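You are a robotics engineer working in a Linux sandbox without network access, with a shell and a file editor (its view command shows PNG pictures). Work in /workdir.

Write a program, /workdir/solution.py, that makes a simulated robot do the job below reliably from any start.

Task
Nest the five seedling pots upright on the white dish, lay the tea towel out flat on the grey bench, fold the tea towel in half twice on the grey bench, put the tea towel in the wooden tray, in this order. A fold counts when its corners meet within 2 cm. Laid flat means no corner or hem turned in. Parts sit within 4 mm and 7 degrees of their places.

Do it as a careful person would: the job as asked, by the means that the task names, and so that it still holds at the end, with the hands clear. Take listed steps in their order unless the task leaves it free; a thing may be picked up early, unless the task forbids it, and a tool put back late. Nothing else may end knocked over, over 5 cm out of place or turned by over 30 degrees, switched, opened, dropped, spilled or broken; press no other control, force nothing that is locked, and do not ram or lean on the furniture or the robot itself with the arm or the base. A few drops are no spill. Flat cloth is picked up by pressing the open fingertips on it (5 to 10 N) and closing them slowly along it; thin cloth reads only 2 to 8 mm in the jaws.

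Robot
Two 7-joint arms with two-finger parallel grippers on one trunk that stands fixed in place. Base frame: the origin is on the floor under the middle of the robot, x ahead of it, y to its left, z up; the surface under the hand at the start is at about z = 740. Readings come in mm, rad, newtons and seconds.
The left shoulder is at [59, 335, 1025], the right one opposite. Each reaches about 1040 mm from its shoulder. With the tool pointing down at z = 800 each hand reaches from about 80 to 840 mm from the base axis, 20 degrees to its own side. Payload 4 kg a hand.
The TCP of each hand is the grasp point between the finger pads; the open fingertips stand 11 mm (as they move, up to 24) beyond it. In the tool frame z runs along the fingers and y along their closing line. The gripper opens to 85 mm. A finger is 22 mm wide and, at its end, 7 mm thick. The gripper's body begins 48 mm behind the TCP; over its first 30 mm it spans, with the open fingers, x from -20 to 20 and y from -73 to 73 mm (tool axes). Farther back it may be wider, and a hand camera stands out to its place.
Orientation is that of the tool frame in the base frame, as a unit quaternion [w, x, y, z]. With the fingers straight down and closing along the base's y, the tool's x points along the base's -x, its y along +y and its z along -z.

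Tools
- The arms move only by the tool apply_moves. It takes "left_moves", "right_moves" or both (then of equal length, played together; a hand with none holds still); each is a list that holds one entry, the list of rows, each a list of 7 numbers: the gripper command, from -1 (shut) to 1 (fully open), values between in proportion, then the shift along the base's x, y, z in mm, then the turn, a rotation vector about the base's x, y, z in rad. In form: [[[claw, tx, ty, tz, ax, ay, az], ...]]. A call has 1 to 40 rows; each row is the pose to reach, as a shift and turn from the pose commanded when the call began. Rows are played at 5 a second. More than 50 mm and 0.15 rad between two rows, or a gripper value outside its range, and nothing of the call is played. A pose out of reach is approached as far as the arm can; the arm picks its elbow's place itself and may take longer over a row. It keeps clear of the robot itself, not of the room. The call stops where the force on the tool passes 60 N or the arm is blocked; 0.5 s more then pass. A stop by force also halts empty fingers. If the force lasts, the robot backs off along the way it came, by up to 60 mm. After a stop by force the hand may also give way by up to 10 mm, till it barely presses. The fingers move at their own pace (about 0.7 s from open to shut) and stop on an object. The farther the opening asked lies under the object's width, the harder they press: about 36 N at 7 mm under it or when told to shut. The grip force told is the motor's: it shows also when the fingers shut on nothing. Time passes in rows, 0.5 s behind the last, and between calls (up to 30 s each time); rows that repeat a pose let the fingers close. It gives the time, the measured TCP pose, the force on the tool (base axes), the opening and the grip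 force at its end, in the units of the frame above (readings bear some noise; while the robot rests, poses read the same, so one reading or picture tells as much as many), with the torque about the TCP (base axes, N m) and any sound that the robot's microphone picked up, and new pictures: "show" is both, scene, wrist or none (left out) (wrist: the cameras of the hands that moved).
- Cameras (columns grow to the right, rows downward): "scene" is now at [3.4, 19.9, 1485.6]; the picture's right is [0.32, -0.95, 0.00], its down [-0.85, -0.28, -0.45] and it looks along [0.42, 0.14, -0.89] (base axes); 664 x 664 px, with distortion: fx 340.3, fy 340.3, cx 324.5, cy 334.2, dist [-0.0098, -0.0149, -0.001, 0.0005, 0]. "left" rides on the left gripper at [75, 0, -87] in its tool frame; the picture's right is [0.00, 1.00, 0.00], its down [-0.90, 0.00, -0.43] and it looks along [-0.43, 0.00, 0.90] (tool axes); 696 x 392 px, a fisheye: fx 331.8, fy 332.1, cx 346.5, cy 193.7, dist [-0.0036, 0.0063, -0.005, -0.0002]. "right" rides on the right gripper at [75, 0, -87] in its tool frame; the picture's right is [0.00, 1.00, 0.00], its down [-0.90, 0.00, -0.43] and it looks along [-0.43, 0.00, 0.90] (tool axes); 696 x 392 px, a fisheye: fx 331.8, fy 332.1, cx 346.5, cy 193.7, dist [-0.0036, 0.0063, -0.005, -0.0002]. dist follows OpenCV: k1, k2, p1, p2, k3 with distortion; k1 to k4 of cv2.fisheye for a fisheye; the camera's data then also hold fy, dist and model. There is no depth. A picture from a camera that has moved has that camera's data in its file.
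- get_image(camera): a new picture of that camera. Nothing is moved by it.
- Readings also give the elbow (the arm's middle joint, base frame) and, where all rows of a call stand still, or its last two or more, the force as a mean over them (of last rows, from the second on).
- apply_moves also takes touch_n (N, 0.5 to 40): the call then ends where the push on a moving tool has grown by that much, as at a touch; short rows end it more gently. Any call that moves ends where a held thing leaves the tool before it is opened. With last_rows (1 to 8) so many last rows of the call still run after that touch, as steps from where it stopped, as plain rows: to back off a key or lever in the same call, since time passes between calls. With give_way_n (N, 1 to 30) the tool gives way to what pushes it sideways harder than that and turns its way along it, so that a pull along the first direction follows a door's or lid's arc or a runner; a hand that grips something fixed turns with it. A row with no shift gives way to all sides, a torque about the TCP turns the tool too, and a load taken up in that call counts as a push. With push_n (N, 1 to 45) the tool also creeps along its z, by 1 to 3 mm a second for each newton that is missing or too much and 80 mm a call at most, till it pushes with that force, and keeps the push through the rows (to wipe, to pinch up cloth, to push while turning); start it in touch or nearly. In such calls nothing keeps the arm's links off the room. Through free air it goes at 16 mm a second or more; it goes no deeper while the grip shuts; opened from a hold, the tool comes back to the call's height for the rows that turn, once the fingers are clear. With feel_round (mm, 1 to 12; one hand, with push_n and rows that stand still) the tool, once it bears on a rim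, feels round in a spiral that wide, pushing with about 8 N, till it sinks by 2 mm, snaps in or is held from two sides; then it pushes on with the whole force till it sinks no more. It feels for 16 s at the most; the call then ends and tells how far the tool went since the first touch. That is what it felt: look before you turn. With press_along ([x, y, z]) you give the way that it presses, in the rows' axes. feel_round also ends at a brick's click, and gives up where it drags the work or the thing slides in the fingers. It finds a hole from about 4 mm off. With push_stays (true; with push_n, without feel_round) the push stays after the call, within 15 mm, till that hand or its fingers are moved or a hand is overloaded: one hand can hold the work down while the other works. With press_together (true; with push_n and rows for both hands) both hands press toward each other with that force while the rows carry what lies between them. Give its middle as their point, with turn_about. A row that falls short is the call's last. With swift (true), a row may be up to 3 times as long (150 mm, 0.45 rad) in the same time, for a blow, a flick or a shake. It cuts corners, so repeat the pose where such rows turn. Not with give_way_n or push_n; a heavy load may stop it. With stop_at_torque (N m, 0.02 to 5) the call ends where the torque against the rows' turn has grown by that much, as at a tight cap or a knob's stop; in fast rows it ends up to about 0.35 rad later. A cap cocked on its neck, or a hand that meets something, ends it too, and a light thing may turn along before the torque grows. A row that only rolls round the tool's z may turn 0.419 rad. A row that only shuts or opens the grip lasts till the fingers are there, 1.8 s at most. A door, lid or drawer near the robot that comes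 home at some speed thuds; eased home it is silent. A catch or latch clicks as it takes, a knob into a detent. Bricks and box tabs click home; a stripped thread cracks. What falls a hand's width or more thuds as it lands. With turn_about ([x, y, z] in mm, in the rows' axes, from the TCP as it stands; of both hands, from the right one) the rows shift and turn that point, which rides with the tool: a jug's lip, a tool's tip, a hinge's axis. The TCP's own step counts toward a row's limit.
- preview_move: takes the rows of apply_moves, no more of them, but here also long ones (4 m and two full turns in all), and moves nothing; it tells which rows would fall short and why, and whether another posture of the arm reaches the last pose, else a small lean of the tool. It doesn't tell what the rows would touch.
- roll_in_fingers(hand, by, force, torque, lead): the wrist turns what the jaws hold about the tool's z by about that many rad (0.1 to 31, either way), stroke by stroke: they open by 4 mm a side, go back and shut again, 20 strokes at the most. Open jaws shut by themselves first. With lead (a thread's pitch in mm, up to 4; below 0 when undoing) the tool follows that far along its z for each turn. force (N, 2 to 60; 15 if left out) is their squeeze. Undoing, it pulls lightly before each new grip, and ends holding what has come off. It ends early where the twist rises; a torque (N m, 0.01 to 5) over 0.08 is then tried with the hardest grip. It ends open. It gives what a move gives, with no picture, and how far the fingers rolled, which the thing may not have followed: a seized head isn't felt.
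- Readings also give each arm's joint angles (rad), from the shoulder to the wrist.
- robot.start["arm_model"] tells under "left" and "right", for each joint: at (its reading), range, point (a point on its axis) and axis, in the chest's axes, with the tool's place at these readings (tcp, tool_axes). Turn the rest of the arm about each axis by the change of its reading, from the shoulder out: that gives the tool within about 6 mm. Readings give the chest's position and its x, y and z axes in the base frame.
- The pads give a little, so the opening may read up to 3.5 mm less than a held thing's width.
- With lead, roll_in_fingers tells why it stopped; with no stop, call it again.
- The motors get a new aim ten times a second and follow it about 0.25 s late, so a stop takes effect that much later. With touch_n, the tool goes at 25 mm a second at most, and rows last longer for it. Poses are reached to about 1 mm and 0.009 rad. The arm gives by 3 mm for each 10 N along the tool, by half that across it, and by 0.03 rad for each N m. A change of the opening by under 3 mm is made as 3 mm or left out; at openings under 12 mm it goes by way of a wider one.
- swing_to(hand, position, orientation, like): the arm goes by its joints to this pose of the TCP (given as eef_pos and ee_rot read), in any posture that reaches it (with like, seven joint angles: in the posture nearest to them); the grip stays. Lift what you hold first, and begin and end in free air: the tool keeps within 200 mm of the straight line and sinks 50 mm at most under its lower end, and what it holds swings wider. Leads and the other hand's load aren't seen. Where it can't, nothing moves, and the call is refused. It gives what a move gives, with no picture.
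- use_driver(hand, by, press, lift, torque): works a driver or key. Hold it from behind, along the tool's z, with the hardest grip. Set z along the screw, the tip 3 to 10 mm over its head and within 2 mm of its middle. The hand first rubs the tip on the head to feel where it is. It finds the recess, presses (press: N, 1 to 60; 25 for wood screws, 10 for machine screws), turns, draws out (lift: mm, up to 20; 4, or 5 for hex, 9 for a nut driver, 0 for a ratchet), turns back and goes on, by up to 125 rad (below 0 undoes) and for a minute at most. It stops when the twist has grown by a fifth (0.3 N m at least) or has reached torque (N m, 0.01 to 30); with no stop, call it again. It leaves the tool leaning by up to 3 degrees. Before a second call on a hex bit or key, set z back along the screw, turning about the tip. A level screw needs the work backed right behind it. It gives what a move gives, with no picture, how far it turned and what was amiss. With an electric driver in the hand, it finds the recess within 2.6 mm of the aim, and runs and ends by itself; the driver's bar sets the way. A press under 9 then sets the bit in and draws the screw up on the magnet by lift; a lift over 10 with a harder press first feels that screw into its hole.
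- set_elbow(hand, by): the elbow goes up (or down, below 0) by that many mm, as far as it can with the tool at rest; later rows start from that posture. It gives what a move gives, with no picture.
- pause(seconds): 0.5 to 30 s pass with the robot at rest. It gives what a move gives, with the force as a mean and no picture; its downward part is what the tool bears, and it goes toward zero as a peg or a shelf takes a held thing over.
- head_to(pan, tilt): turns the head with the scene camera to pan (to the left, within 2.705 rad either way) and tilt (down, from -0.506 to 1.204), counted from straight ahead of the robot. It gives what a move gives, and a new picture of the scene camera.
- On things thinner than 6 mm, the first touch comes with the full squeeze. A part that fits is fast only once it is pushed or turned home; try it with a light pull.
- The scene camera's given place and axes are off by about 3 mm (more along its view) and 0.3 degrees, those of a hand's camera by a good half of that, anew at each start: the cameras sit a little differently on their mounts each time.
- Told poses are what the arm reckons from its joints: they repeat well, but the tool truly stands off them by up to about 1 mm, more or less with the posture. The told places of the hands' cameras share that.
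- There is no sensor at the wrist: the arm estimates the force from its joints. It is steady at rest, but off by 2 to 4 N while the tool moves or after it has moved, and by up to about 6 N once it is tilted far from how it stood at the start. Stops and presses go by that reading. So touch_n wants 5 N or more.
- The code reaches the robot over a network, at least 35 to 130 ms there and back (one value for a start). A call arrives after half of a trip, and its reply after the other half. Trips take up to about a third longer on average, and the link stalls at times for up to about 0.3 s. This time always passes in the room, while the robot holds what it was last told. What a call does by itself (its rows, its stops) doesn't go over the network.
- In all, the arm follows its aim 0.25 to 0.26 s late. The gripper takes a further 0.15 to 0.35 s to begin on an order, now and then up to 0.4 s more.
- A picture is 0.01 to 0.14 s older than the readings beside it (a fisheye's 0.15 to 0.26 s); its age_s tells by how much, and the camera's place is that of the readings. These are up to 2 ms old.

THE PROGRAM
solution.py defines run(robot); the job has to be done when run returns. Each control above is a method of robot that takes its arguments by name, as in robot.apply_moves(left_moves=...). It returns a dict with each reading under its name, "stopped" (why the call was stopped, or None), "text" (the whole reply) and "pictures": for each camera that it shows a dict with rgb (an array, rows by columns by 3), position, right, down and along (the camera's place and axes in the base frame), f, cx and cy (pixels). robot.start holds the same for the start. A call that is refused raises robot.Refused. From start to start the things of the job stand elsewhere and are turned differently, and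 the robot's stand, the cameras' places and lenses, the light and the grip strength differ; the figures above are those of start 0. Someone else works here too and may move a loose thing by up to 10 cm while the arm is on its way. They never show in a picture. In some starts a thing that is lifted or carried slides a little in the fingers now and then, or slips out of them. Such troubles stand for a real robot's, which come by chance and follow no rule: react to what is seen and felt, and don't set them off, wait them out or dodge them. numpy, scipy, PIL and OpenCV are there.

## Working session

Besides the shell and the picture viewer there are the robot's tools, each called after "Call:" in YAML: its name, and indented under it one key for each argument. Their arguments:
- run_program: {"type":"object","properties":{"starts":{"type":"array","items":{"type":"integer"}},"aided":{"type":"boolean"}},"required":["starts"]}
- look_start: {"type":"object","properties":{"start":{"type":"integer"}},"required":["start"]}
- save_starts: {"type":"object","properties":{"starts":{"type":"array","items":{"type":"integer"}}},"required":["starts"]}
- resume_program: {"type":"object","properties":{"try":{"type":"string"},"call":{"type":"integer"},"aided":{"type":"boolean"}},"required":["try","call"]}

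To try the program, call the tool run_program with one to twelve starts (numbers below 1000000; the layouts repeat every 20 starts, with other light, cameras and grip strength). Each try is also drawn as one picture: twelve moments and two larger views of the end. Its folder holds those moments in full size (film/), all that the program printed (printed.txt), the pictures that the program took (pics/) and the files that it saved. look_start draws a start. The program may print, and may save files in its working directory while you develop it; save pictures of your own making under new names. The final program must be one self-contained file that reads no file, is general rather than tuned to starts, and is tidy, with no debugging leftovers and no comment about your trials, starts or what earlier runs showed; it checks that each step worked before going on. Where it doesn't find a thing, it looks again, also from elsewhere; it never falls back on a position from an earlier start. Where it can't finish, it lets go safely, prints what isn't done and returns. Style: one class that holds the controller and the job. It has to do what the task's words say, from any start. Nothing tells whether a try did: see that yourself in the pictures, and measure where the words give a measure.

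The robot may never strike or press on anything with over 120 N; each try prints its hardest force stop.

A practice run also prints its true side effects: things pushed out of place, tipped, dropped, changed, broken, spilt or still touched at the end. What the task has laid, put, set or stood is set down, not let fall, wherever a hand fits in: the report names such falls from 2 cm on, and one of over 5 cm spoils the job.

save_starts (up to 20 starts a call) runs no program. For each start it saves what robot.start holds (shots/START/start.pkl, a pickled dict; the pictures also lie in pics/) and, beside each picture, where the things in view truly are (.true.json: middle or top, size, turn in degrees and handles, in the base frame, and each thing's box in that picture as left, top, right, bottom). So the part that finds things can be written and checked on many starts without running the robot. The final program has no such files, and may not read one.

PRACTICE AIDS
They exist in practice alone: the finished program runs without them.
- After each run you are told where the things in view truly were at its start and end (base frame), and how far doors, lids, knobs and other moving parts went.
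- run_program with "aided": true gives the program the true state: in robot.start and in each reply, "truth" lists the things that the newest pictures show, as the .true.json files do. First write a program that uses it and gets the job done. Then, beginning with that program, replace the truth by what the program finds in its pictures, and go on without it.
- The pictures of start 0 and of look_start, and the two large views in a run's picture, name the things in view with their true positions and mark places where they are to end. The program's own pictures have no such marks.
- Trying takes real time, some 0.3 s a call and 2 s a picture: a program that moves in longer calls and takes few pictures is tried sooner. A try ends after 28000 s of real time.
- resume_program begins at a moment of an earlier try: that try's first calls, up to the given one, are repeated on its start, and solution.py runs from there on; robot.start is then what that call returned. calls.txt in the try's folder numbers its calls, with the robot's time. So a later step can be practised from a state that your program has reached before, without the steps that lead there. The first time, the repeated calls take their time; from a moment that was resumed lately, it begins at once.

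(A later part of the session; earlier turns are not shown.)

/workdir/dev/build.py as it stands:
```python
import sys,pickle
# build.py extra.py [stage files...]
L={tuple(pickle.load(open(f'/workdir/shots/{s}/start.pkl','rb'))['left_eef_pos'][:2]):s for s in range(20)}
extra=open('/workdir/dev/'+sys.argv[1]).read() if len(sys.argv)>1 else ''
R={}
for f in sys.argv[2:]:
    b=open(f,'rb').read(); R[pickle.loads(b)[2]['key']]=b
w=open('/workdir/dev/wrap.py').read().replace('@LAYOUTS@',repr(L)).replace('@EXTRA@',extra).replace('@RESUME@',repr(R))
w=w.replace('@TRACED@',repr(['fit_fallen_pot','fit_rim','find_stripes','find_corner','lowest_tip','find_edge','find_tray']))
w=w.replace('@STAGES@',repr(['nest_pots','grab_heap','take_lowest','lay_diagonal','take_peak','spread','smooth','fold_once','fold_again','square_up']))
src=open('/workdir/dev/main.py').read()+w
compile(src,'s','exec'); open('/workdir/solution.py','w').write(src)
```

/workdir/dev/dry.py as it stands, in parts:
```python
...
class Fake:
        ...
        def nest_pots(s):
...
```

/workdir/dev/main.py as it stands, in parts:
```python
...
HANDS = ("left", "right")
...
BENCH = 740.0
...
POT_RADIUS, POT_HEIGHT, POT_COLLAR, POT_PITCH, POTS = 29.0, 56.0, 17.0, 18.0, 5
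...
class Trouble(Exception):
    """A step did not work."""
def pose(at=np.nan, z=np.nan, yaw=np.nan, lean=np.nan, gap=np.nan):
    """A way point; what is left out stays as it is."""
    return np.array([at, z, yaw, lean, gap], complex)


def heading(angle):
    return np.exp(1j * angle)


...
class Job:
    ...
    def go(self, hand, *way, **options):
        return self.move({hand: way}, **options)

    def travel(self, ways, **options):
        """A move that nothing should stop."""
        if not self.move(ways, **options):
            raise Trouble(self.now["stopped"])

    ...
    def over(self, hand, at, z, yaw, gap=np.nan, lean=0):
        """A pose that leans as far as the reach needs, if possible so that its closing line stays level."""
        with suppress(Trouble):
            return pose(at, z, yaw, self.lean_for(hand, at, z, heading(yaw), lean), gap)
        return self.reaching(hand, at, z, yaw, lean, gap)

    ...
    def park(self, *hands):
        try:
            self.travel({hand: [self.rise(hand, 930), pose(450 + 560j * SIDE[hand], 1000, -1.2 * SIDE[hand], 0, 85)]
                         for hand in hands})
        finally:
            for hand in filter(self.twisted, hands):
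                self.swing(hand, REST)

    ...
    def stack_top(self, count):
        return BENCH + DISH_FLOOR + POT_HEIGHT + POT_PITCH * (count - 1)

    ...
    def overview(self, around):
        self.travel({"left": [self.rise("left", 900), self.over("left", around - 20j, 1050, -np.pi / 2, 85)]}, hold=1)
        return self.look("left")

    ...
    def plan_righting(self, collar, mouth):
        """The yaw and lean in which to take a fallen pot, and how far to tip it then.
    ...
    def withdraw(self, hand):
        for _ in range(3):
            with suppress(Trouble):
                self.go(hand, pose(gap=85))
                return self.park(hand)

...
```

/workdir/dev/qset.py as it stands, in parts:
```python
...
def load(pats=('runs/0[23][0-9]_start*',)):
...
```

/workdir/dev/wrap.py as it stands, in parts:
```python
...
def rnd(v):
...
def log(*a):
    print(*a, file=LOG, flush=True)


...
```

```bash
cd /workdir; cat > dev/x17.py <<'E'
    drops = 0

    def pots(self):
        return [(np.round(t["centre"]).astype(int).tolist(), t.get("tilt", t.get("up"))) for t in self.truth if t["name"] == "seedling pot"]

    def set_pot(self, source, yaw):
        log("== set_pot", self.nested, self.pots())
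        if self.drops < 3 and self.nested >= (1, 2, 4)[self.drops] and self.robot.start["time_s"] == 0:
            rng = np.random.default_rng(self.layout * 7 + self.drops)
            self.drops += 1
            carry = max(self.stack_top(self.nested), BENCH + POT_HEIGHT) + POT_HEIGHT - 3
            f = rng.uniform(0, 0.8)
            at = source + f * (self.dish - 55 * heading(yaw) - source)
            self.travel({"left": [pose(z=carry), self.over("left", at, carry, yaw, lean=rng.uniform(0, 0.5) * heading(rng.uniform(0, 6.3)))]})
            self.go("left", pose(gap=72), hold=3)
            log("DROPPED", rnd(at))
            raise Trouble("the pot slipped out")
        return Job.set_pot(self, source, yaw)

    def right_pot(self, collar, mouth, others):
        log("== right_pot", rnd(collar), rnd(mouth), "plan", rnd(self.plan_righting(collar, mouth)), self.pots())
        try:
            return Job.right_pot(self, collar, mouth, others)
        except Trouble as t:
            log("RIGHTING FAILED", t)
            raise

    def handle_towel(self):
        log("POTS DONE", self.now["time_s"], self.pots())

    def work(self):
        if self.robot.start["time_s"] > 0:
            self.robot.n = 0
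            self.yaw["left"] = 0
            self.yaw["right"] = 1.2
            self.withdraw("left")
            self.overview(500 + 480j)
            self.dish = [complex(*t["centre"][:2]) for t in self.truth if t["name"] == "white dish"][0]
            self.nested = sum(abs(complex(*t["centre"][:2]) - self.dish) < 10 for t in self.truth if t["name"] == "seedling pot")
        else:
            self.park(*HANDS)
        self.nest_pots()
        self.handle_towel()
        self.park(*HANDS)
E
python dev/build.py x17.py; ls runs | tail -14; grep -n "seedling pot" -A0 shots/1/pics/000_left.true.json | head -2; python -c "
import json; print([t for t in json.load(open('/workdir/shots/1/pics/000_left.true.json'))['things'] if 'pot' in t['name']][0])"; grep -n "" runs/028_start169/log.txt | sed -n 1,70p | cut -c1-170; head -60 runs/028_start169/calls.txt | cut -c1-120
```

```text
027_start154
027_start157
028_start161
028_start165
028_start166
028_start167
028_start168
028_start169
028_start171
028_start174
028_start175
028_start176
028_start178
028_start179
1:{"time_s": 0.0, "things": [{"name": "white dish", "centre": [506.0, 419.0, 746.0], "size": [74.0, 74.0, 12.0], "yaw": -80.0, "tilt": 0, "foot_top_z": [740.0, 752.0], "box": [177, 100, 241, 169]}, {"name": "seedling pot", "centre": [268.0, 535.0, 768.0], "size": [58.0, 58.0, 56.0], "yaw": -103.0, "tilt": 0, "foot_top_z": [740.0, 796.0], "box": [266, -137, 342, -72]}, {"name": "seedling pot", "centre": [279.0, 438.0, 768.0], "size": [58.0, 58.0, 56.0], "yaw": -97.0, "tilt": 0, "foot_top_z": [740.0, 796.0], "box": [156, -121, 248, -42]}, {"name": "seedling pot", "centre": [386.0, 573.0, 768.0], "size": [58.0, 58.0, 56.0], "yaw": -80.0, "tilt": 0, "foot_top_z": [740.0, 796.0], "box": [315, -20, 388, 46]}, {"name": "seedling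 pot", "centre": [390.0, 477.0, 768.0], "size": [58.0, 58.0, 56.0], "yaw": -77.0, "tilt": 0, "foot_top_z": [740.0, 796.0], "box": [203, -14, 278, 58]}, {"name": "seedling pot", "centre": [491.0, 543.0, 768.0], "size": [58.0, 58.0, 56.0], "yaw": -118.0, "tilt": 0, "foot_top_z": [740.0, 796.0], "box": [284, 97, 348, 162]}, {"name": "tea towel", "centre": [448.0, 107.0, 766.0], "corners": [[391.0, 221.0, 742.0], [389.0, 1.0, 755.0], [526.0, -22.0, 756.0], [466.0, 255.0, 741.0]], "top_z": 818.0, "own_corners": [[466.0, 255.0, 741.0], [388.0, 107.0, 743.0], [527.0, 18.0, 741.0], [435.0, 103.0, 816.0]], "lies_open": 0.2, "box": [-28, 22, 113, 174]}, {"name": "grey bench", "top": [580.0, 130.0, 740.0], "size": [1210.0, 790.0], "yaw": 90.0}, {"name": "linen tray", "top": [488.0, -188.0, 746.0], "size": [223.0, 298.0], "yaw": -71.0}, {"name": "wooden tray", "centre": [488.0, -188.0, 755.0], "size": [235.0, 310.0, 30.0], "yaw": -71.0, "tilt": 0, "foot_top_z": [740.0, 770.0], "box": [-26, 109, 19, 241]}]}
{'name': 'seedling pot', 'centre': [268.0, 535.0, 768.0], 'size': [58.0, 58.0, 56.0], 'yaw': -103.0, 'tilt': 0, 'foot_top_z': [740.0, 796.0], 'box': [266, -137, 342, -72]}
1:7s/4 park_531 | l 450.6+559.3j z999.7 F[-1.6,0.0,0.7] gap 85.1 gf 0 J[-0.7,0.4,-0.2,1.5,0.1,1.3,1.7] | r 450.2-560.1j z999.9 F[0.2,1.0,0.5] gap 85.1 gf 0 J[-0.1,0.4,0.7
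2:== nest_pots() after call 1
3:    s001_locate_dish_568_scene [[466, 305, 741], [388, 157, 743], [527, 68, 741], [435, 153, 816]] open 0.2
4:10s/10 locate_dish_571 | l 431.3+531.7j z1049.7 F[-0.5,0.0,-0.2] gap 85.1 gf 0 J[-0.7,0.3,-0.3,1.4,0.1,1.4,2.0] 
5:    s002_locate_dish_571_left [[466, 305, 741], [388, 157, 743], [527, 68, 741], [435, 153, 816]] open 0.2
6:      find_edge -> 180.0
7:12s/14 locate_dish_580 | l 505.8+521.3j z850.1 F[-0.2,0.4,-0.1] gap 85.1 gf 0 J[-0.6,0.6,-0.2,1.6,0.2,0.9,1.8] 
8:    s003_locate_dish_581_left [[466, 305, 741], [388, 157, 743], [527, 68, 741], [435, 153, 816]] open 0.2
9:18s/21 locate_dish_580 | l 505.3+423.2j z850.3 F[-0.1,1.2,0.3] gap 85.1 gf 0 J[0.2,0.6,0.6,1.8,-0.4,0.9,-1.0] 
10:    s004_locate_dish_581_left [[466, 305, 741], [388, 157, 743], [527, 68, 741], [435, 153, 816]] open 0.2
11:24s/28 nest_pots_628 | l 437.9+502.1j z1050.0 F[-0.1,-0.7,0.1] gap 85.1 gf 0 J[-0.4,0.2,0.0,1.5,-0.0,1.4,2.0] 
12:    s005_nest_pots_628_left
13:28s/32 take_pot_646 | l 477.5+594.2j z830.5 F[0.0,0.3,-0.6] gap 74.0 gf 0 J[-0.3,0.7,0.4,1.6,-0.3,0.9,0.8] 
14:    s006_take_pot_647_left
15:29s/34 take_pot_655 | l 477.5+598.4j z804.7 F[-0.4,0.3,1.1] gap 74.3 gf 0 J[-0.4,0.7,0.4,1.6,-0.3,0.9,0.8] 
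16:30s/36 take_pot_656 | l 476.9+598.0j z778.8 F[0.1,1.0,1.9] gap 74.0 gf 0 J[-0.4,0.7,0.3,1.7,-0.3,0.8,0.8] 
17:32s/39 take_pot_658 | l 476.8+598.0j z778.8 F[0.3,1.0,1.7] gap 57.6 gf 23 J[-0.4,0.7,0.3,1.7,-0.3,0.8,0.8] 
18:34s/42 set_pot_698 | l 451.7+471.5j z849.3 F[1.6,2.1,-0.3] gap 57.6 gf 23 J[-0.1,0.5,0.4,1.9,-0.2,0.8,0.6] 
19:    s007_set_pot_702_left
20:35s/44 lower_pot_710 | l 507.3+472.6j z848.6 F[0.4,0.9,0.4] gap 57.6 gf 23 J[-0.1,0.6,0.4,1.7,-0.3,0.9,0.5] 
21:39s/49 lower_pot_711 | l 507.3+472.4j z782.6 F[0.6,1.1,2.5] gap 57.6 gf 24 J[-0.1,0.7,0.3,1.8,-0.3,0.7,0.6] STOP stopped in row 14 (left hand): the force on the tool c
22:40s/50 lower_pot_712 | l 506.9+472.4j z782.3 F[-0.1,0.4,2.6] gap 72.0 gf 0 J[-0.1,0.7,0.3,1.8,-0.3,0.8,0.6] 
23:41s/52 lower_pot_713 | l 507.3+472.0j z828.4 F[-0.2,0.3,0.0] gap 72.0 gf 0 J[-0.1,0.6,0.4,1.7,-0.3,0.9,0.6] 
24:43s/54 take_pot_646 | l 376.9+474.5j z831.0 F[1.0,-0.1,-0.6] gap 74.9 gf 0 J[-0.1,0.4,0.4,2.1,-0.2,0.7,0.7] 
25:    s008_take_pot_647_left
26:44s/57 take_pot_655 | l 375.5+475.3j z803.8 F[0.4,-0.3,0.8] gap 74.9 gf 0 J[-0.2,0.5,0.3,2.2,-0.3,0.6,0.7] 
27:46s/59 take_pot_656 | l 375.6+475.0j z778.6 F[0.1,-0.6,1.8] gap 74.9 gf 0 J[-0.2,0.5,0.3,2.2,-0.3,0.5,0.8] 
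28:48s/63 take_pot_658 | l 375.5+475.0j z779.0 F[-0.2,-0.6,2.1] gap 56.9 gf 23 J[-0.2,0.5,0.3,2.2,-0.3,0.5,0.8] 
29:49s/65 set_pot_698 | l 452.0+472.0j z852.3 F[0.2,0.4,-0.4] gap 56.9 gf 24 J[-0.1,0.5,0.4,1.9,-0.2,0.8,0.6] 
30:    s009_set_pot_702_left
31:50s/70 lower_pot_710 | l 507.3+472.4j z852.8 F[-0.5,0.7,-0.9] gap 56.9 gf 22 J[-0.1,0.6,0.4,1.7,-0.3,0.9,0.5] 
32:54s/76 lower_pot_711 | l 507.5+472.6j z800.9 F[-0.3,0.4,2.6] gap 56.9 gf 23 J[-0.1,0.7,0.3,1.7,-0.3,0.8,0.6] STOP stopped in row 12 (left hand): the force on the tool 
33:55s/77 lower_pot_712 | l 507.5+472.6j z800.9 F[-0.4,0.6,2.6] gap 72.4 gf 0 J[-0.1,0.7,0.3,1.7,-0.3,0.8,0.6] 
34:56s/78 lower_pot_713 | l 507.2+472.7j z846.1 F[-0.6,0.2,0.1] gap 72.4 gf 0 J[-0.1,0.6,0.4,1.7,-0.2,0.9,0.5] 
35:58s/80 take_pot_646 | l 375.2+594.2j z830.3 F[1.1,-0.4,-0.1] gap 75.2 gf 0 J[-0.5,0.5,0.4,1.9,-0.2,0.8,0.9] 
36:    s010_take_pot_647_left
37:59s/83 take_pot_655 | l 373.2+600.3j z804.0 F[0.2,0.4,0.8] gap 75.2 gf 0 J[-0.5,0.6,0.3,1.9,-0.3,0.7,1.0] 
38:61s/85 take_pot_656 | l 374.1+600.7j z779.1 F[0.2,0.2,0.9] gap 75.2 gf 0 J[-0.5,0.6,0.3,2.0,-0.3,0.6,1.0] 
39:63s/87 take_pot_658 | l 374.0+600.7j z779.5 F[-0.3,-0.3,0.4] gap 57.6 gf 23 J[-0.5,0.6,0.3,2.0,-0.3,0.6,1.0] 
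40:65s/89 set_pot_698 | l 452.0+471.4j z870.4 F[-0.9,0.4,0.0] gap 57.6 gf 23 J[-0.1,0.4,0.4,1.8,-0.2,0.9,0.5] 
41:    s011_set_pot_702_left
42:66s/91 lower_pot_710 | l 507.4+472.6j z870.6 F[-2.3,0.0,-0.3] gap 57.6 gf 24 J[-0.1,0.5,0.3,1.7,-0.2,1.0,0.5] 
43:69s/97 lower_pot_711 | l 507.4+473.1j z819.3 F[1.3,-0.3,1.1] gap 57.6 gf 23 J[-0.1,0.6,0.3,1.7,-0.2,0.8,0.5] STOP stopped in row 12 (left hand): the force on the tool 
44:71s/99 lower_pot_712 | l 507.0+472.8j z819.4 F[0.8,0.1,0.5] gap 72.0 gf 0 J[-0.1,0.6,0.3,1.7,-0.3,0.8,0.5] 
45:72s/100 lower_pot_713 | l 506.7+472.4j z864.0 F[-0.7,-0.1,-0.1] gap 72.0 gf 0 J[-0.1,0.5,0.3,1.7,-0.2,0.9,0.5] 
46:74s/103 take_pot_646 | l 294.1+496.2j z830.5 F[-0.6,0.4,2.5] gap 74.9 gf 0 J[-0.5,0.3,0.2,2.3,-0.1,0.6,1.5] 
47:    s012_take_pot_647_left
48:75s/106 take_pot_655 | l 288.3+499.8j z804.4 F[0.6,0.9,1.4] gap 74.9 gf 0 J[-0.5,0.4,0.2,2.3,-0.1,0.5,1.6] 
49:77s/107 take_pot_656 | l 288.4+500.2j z778.7 F[-0.2,-0.2,1.2] gap 74.9 gf 0 J[-0.5,0.4,0.1,2.4,-0.1,0.4,1.6] 
50:78s/108 take_pot_658 | l 288.4+500.3j z779.0 F[0.1,-0.2,1.3] gap 58.0 gf 30 J[-0.5,0.4,0.1,2.4,-0.1,0.4,1.6] 
51:81s/111 set_pot_698 | l 468.5+510.4j z888.9 F[-1.3,0.0,-0.6] gap 52.0 gf 0 J[-0.3,0.5,0.1,1.7,-0.1,1.0,1.3] 
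52:81s/111 set_pot_698 | l 468.5+510.4j z888.9 F[-1.3,0.0,-0.6] gap 52.0 gf 0 J[-0.3,0.5,0.1,1.7,-0.1,1.0,1.3] 
53:84s/113 survey_stack_613 | l 506.8+528.4j z921.7 F[-1.1,-0.9,1.7] gap 85.1 gf 0 J[-0.5,0.5,-0.1,1.5,0.0,1.1,2.0] 
54:    s013_survey_stack_615_left [[466, 305, 741], [388, 157, 743], [527, 68, 741], [435, 153, 816]] open 0.2
55:86s/116 nest_pots_628 | l 364.7+418.1j z1050.5 F[0.2,1.3,0.2] gap 85.1 gf 0 J[-0.4,0.0,-0.1,1.7,0.0,1.4,1.9] 
56:    s014_nest_pots_628_left
57:90s/120 take_pot_646 | l 274.4+576.3j z830.5 F[0.3,0.9,0.8] gap 74.0 gf 0 J[-0.7,0.4,0.2,2.2,-0.1,0.6,1.0] 
58:    s015_take_pot_647_left
59:90s/123 take_pot_655 | l 270.6+580.9j z804.6 F[0.7,-1.1,1.3] gap 74.0 gf 0 J[-0.7,0.4,0.2,2.2,-0.1,0.5,1.0] 
60:92s/126 take_pot_656 | l 270.5+581.0j z778.2 F[-0.4,1.0,1.6] gap 74.0 gf 0 J[-0.8,0.5,0.2,2.2,-0.2,0.4,1.1] 
61:94s/128 take_pot_658 | l 270.5+580.9j z778.5 F[0.5,0.0,1.3] gap 58.0 gf 26 J[-0.7,0.5,0.2,2.2,-0.2,0.4,1.0] 
62:97s/132 set_pot_698 | l 452.0+472.3j z889.5 F[-0.8,-0.3,0.9] gap 57.6 gf 23 J[-0.3,0.4,0.1,1.8,-0.1,0.9,0.4] 
63:    s016_set_pot_702_left
64:98s/136 lower_pot_710 | l 507.4+472.4j z889.2 F[-0.8,1.1,-0.7] gap 57.6 gf 23 J[-0.2,0.5,0.1,1.6,-0.1,1.0,0.4] 
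65:101s/143 lower_pot_711 | l 507.8+472.9j z836.4 F[-0.1,1.1,1.9] gap 57.6 gf 23 J[-0.2,0.6,0.1,1.7,-0.1,0.8,0.4] STOP stopped in row 12 (left hand): the force on the too
66:102s/145 lower_pot_712 | l 506.6+472.4j z836.2 F[0.9,0.8,1.6] gap 72.0 gf 0 J[-0.2,0.6,0.1,1.7,-0.1,0.8,0.4] 
67:103s/146 lower_pot_713 | l 506.6+472.7j z882.0 F[0.1,0.0,-1.0] gap 72.0 gf 0 J[-0.2,0.5,0.1,1.7,-0.1,1.0,0.4] 
68:106s/148 take_pot_646 | l 202.4+387.7j z830.8 F[-0.3,0.9,1.4] gap 74.9 gf 0 J[-0.3,0.1,-0.0,2.5,0.1,0.6,0.2] 
69:    s017_take_pot_647_left
70:      fit_lying_pot -> (193.8+396.3j, 0.10, 0.91)
1 7.2 s apply_moves
2 8.3 s head_to
3 8.4 s get_image
4 10.1 s apply_moves
5 10.2 s get_image
6 12.3 s apply_moves
7 12.4 s get_image
8 18.0 s apply_moves
9 18.1 s get_image
10 23.9 s apply_moves
11 24.0 s get_image
12 27.6 s apply_moves
13 27.7 s get_image
14 28.6 s apply_moves
15 30.4 s apply_moves
16 32.2 s apply_moves
17 34.0 s apply_moves
18 34.1 s get_image
19 35.1 s apply_moves
20 38.8 s apply_moves
21 40.0 s apply_moves
22 41.1 s apply_moves
23 42.9 s apply_moves
24 42.9 s get_image
25 44.0 s apply_moves
26 45.5 s apply_moves
27 47.6 s apply_moves
28 49.1 s apply_moves
29 49.2 s get_image
30 50.4 s apply_moves
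31 53.6 s apply_moves
32 54.8 s apply_moves
33 55.8 s apply_moves
34 58.0 s apply_moves
35 58.1 s get_image
36 59.0 s apply_moves
37 60.7 s apply_moves
38 62.6 s apply_moves
39 65.0 s apply_moves
40 65.1 s get_image
41 66.1 s apply_moves
42 69.3 s apply_moves
43 70.6 s apply_moves
44 71.5 s apply_moves
45 73.9 s apply_moves
46 74.0 s get_image
47 74.9 s apply_moves
48 76.6 s apply_moves
49 78.0 s apply_moves
50 79.5 s apply_moves
51 81.4 s apply_moves
52 83.6 s apply_moves
53 83.7 s get_image
54 85.9 s apply_moves
55 86.0 s get_image
56 89.6 s apply_moves
57 89.7 s get_image
58 90.5 s apply_moves
59 92.4 s apply_moves
60 94.1 s apply_moves
```

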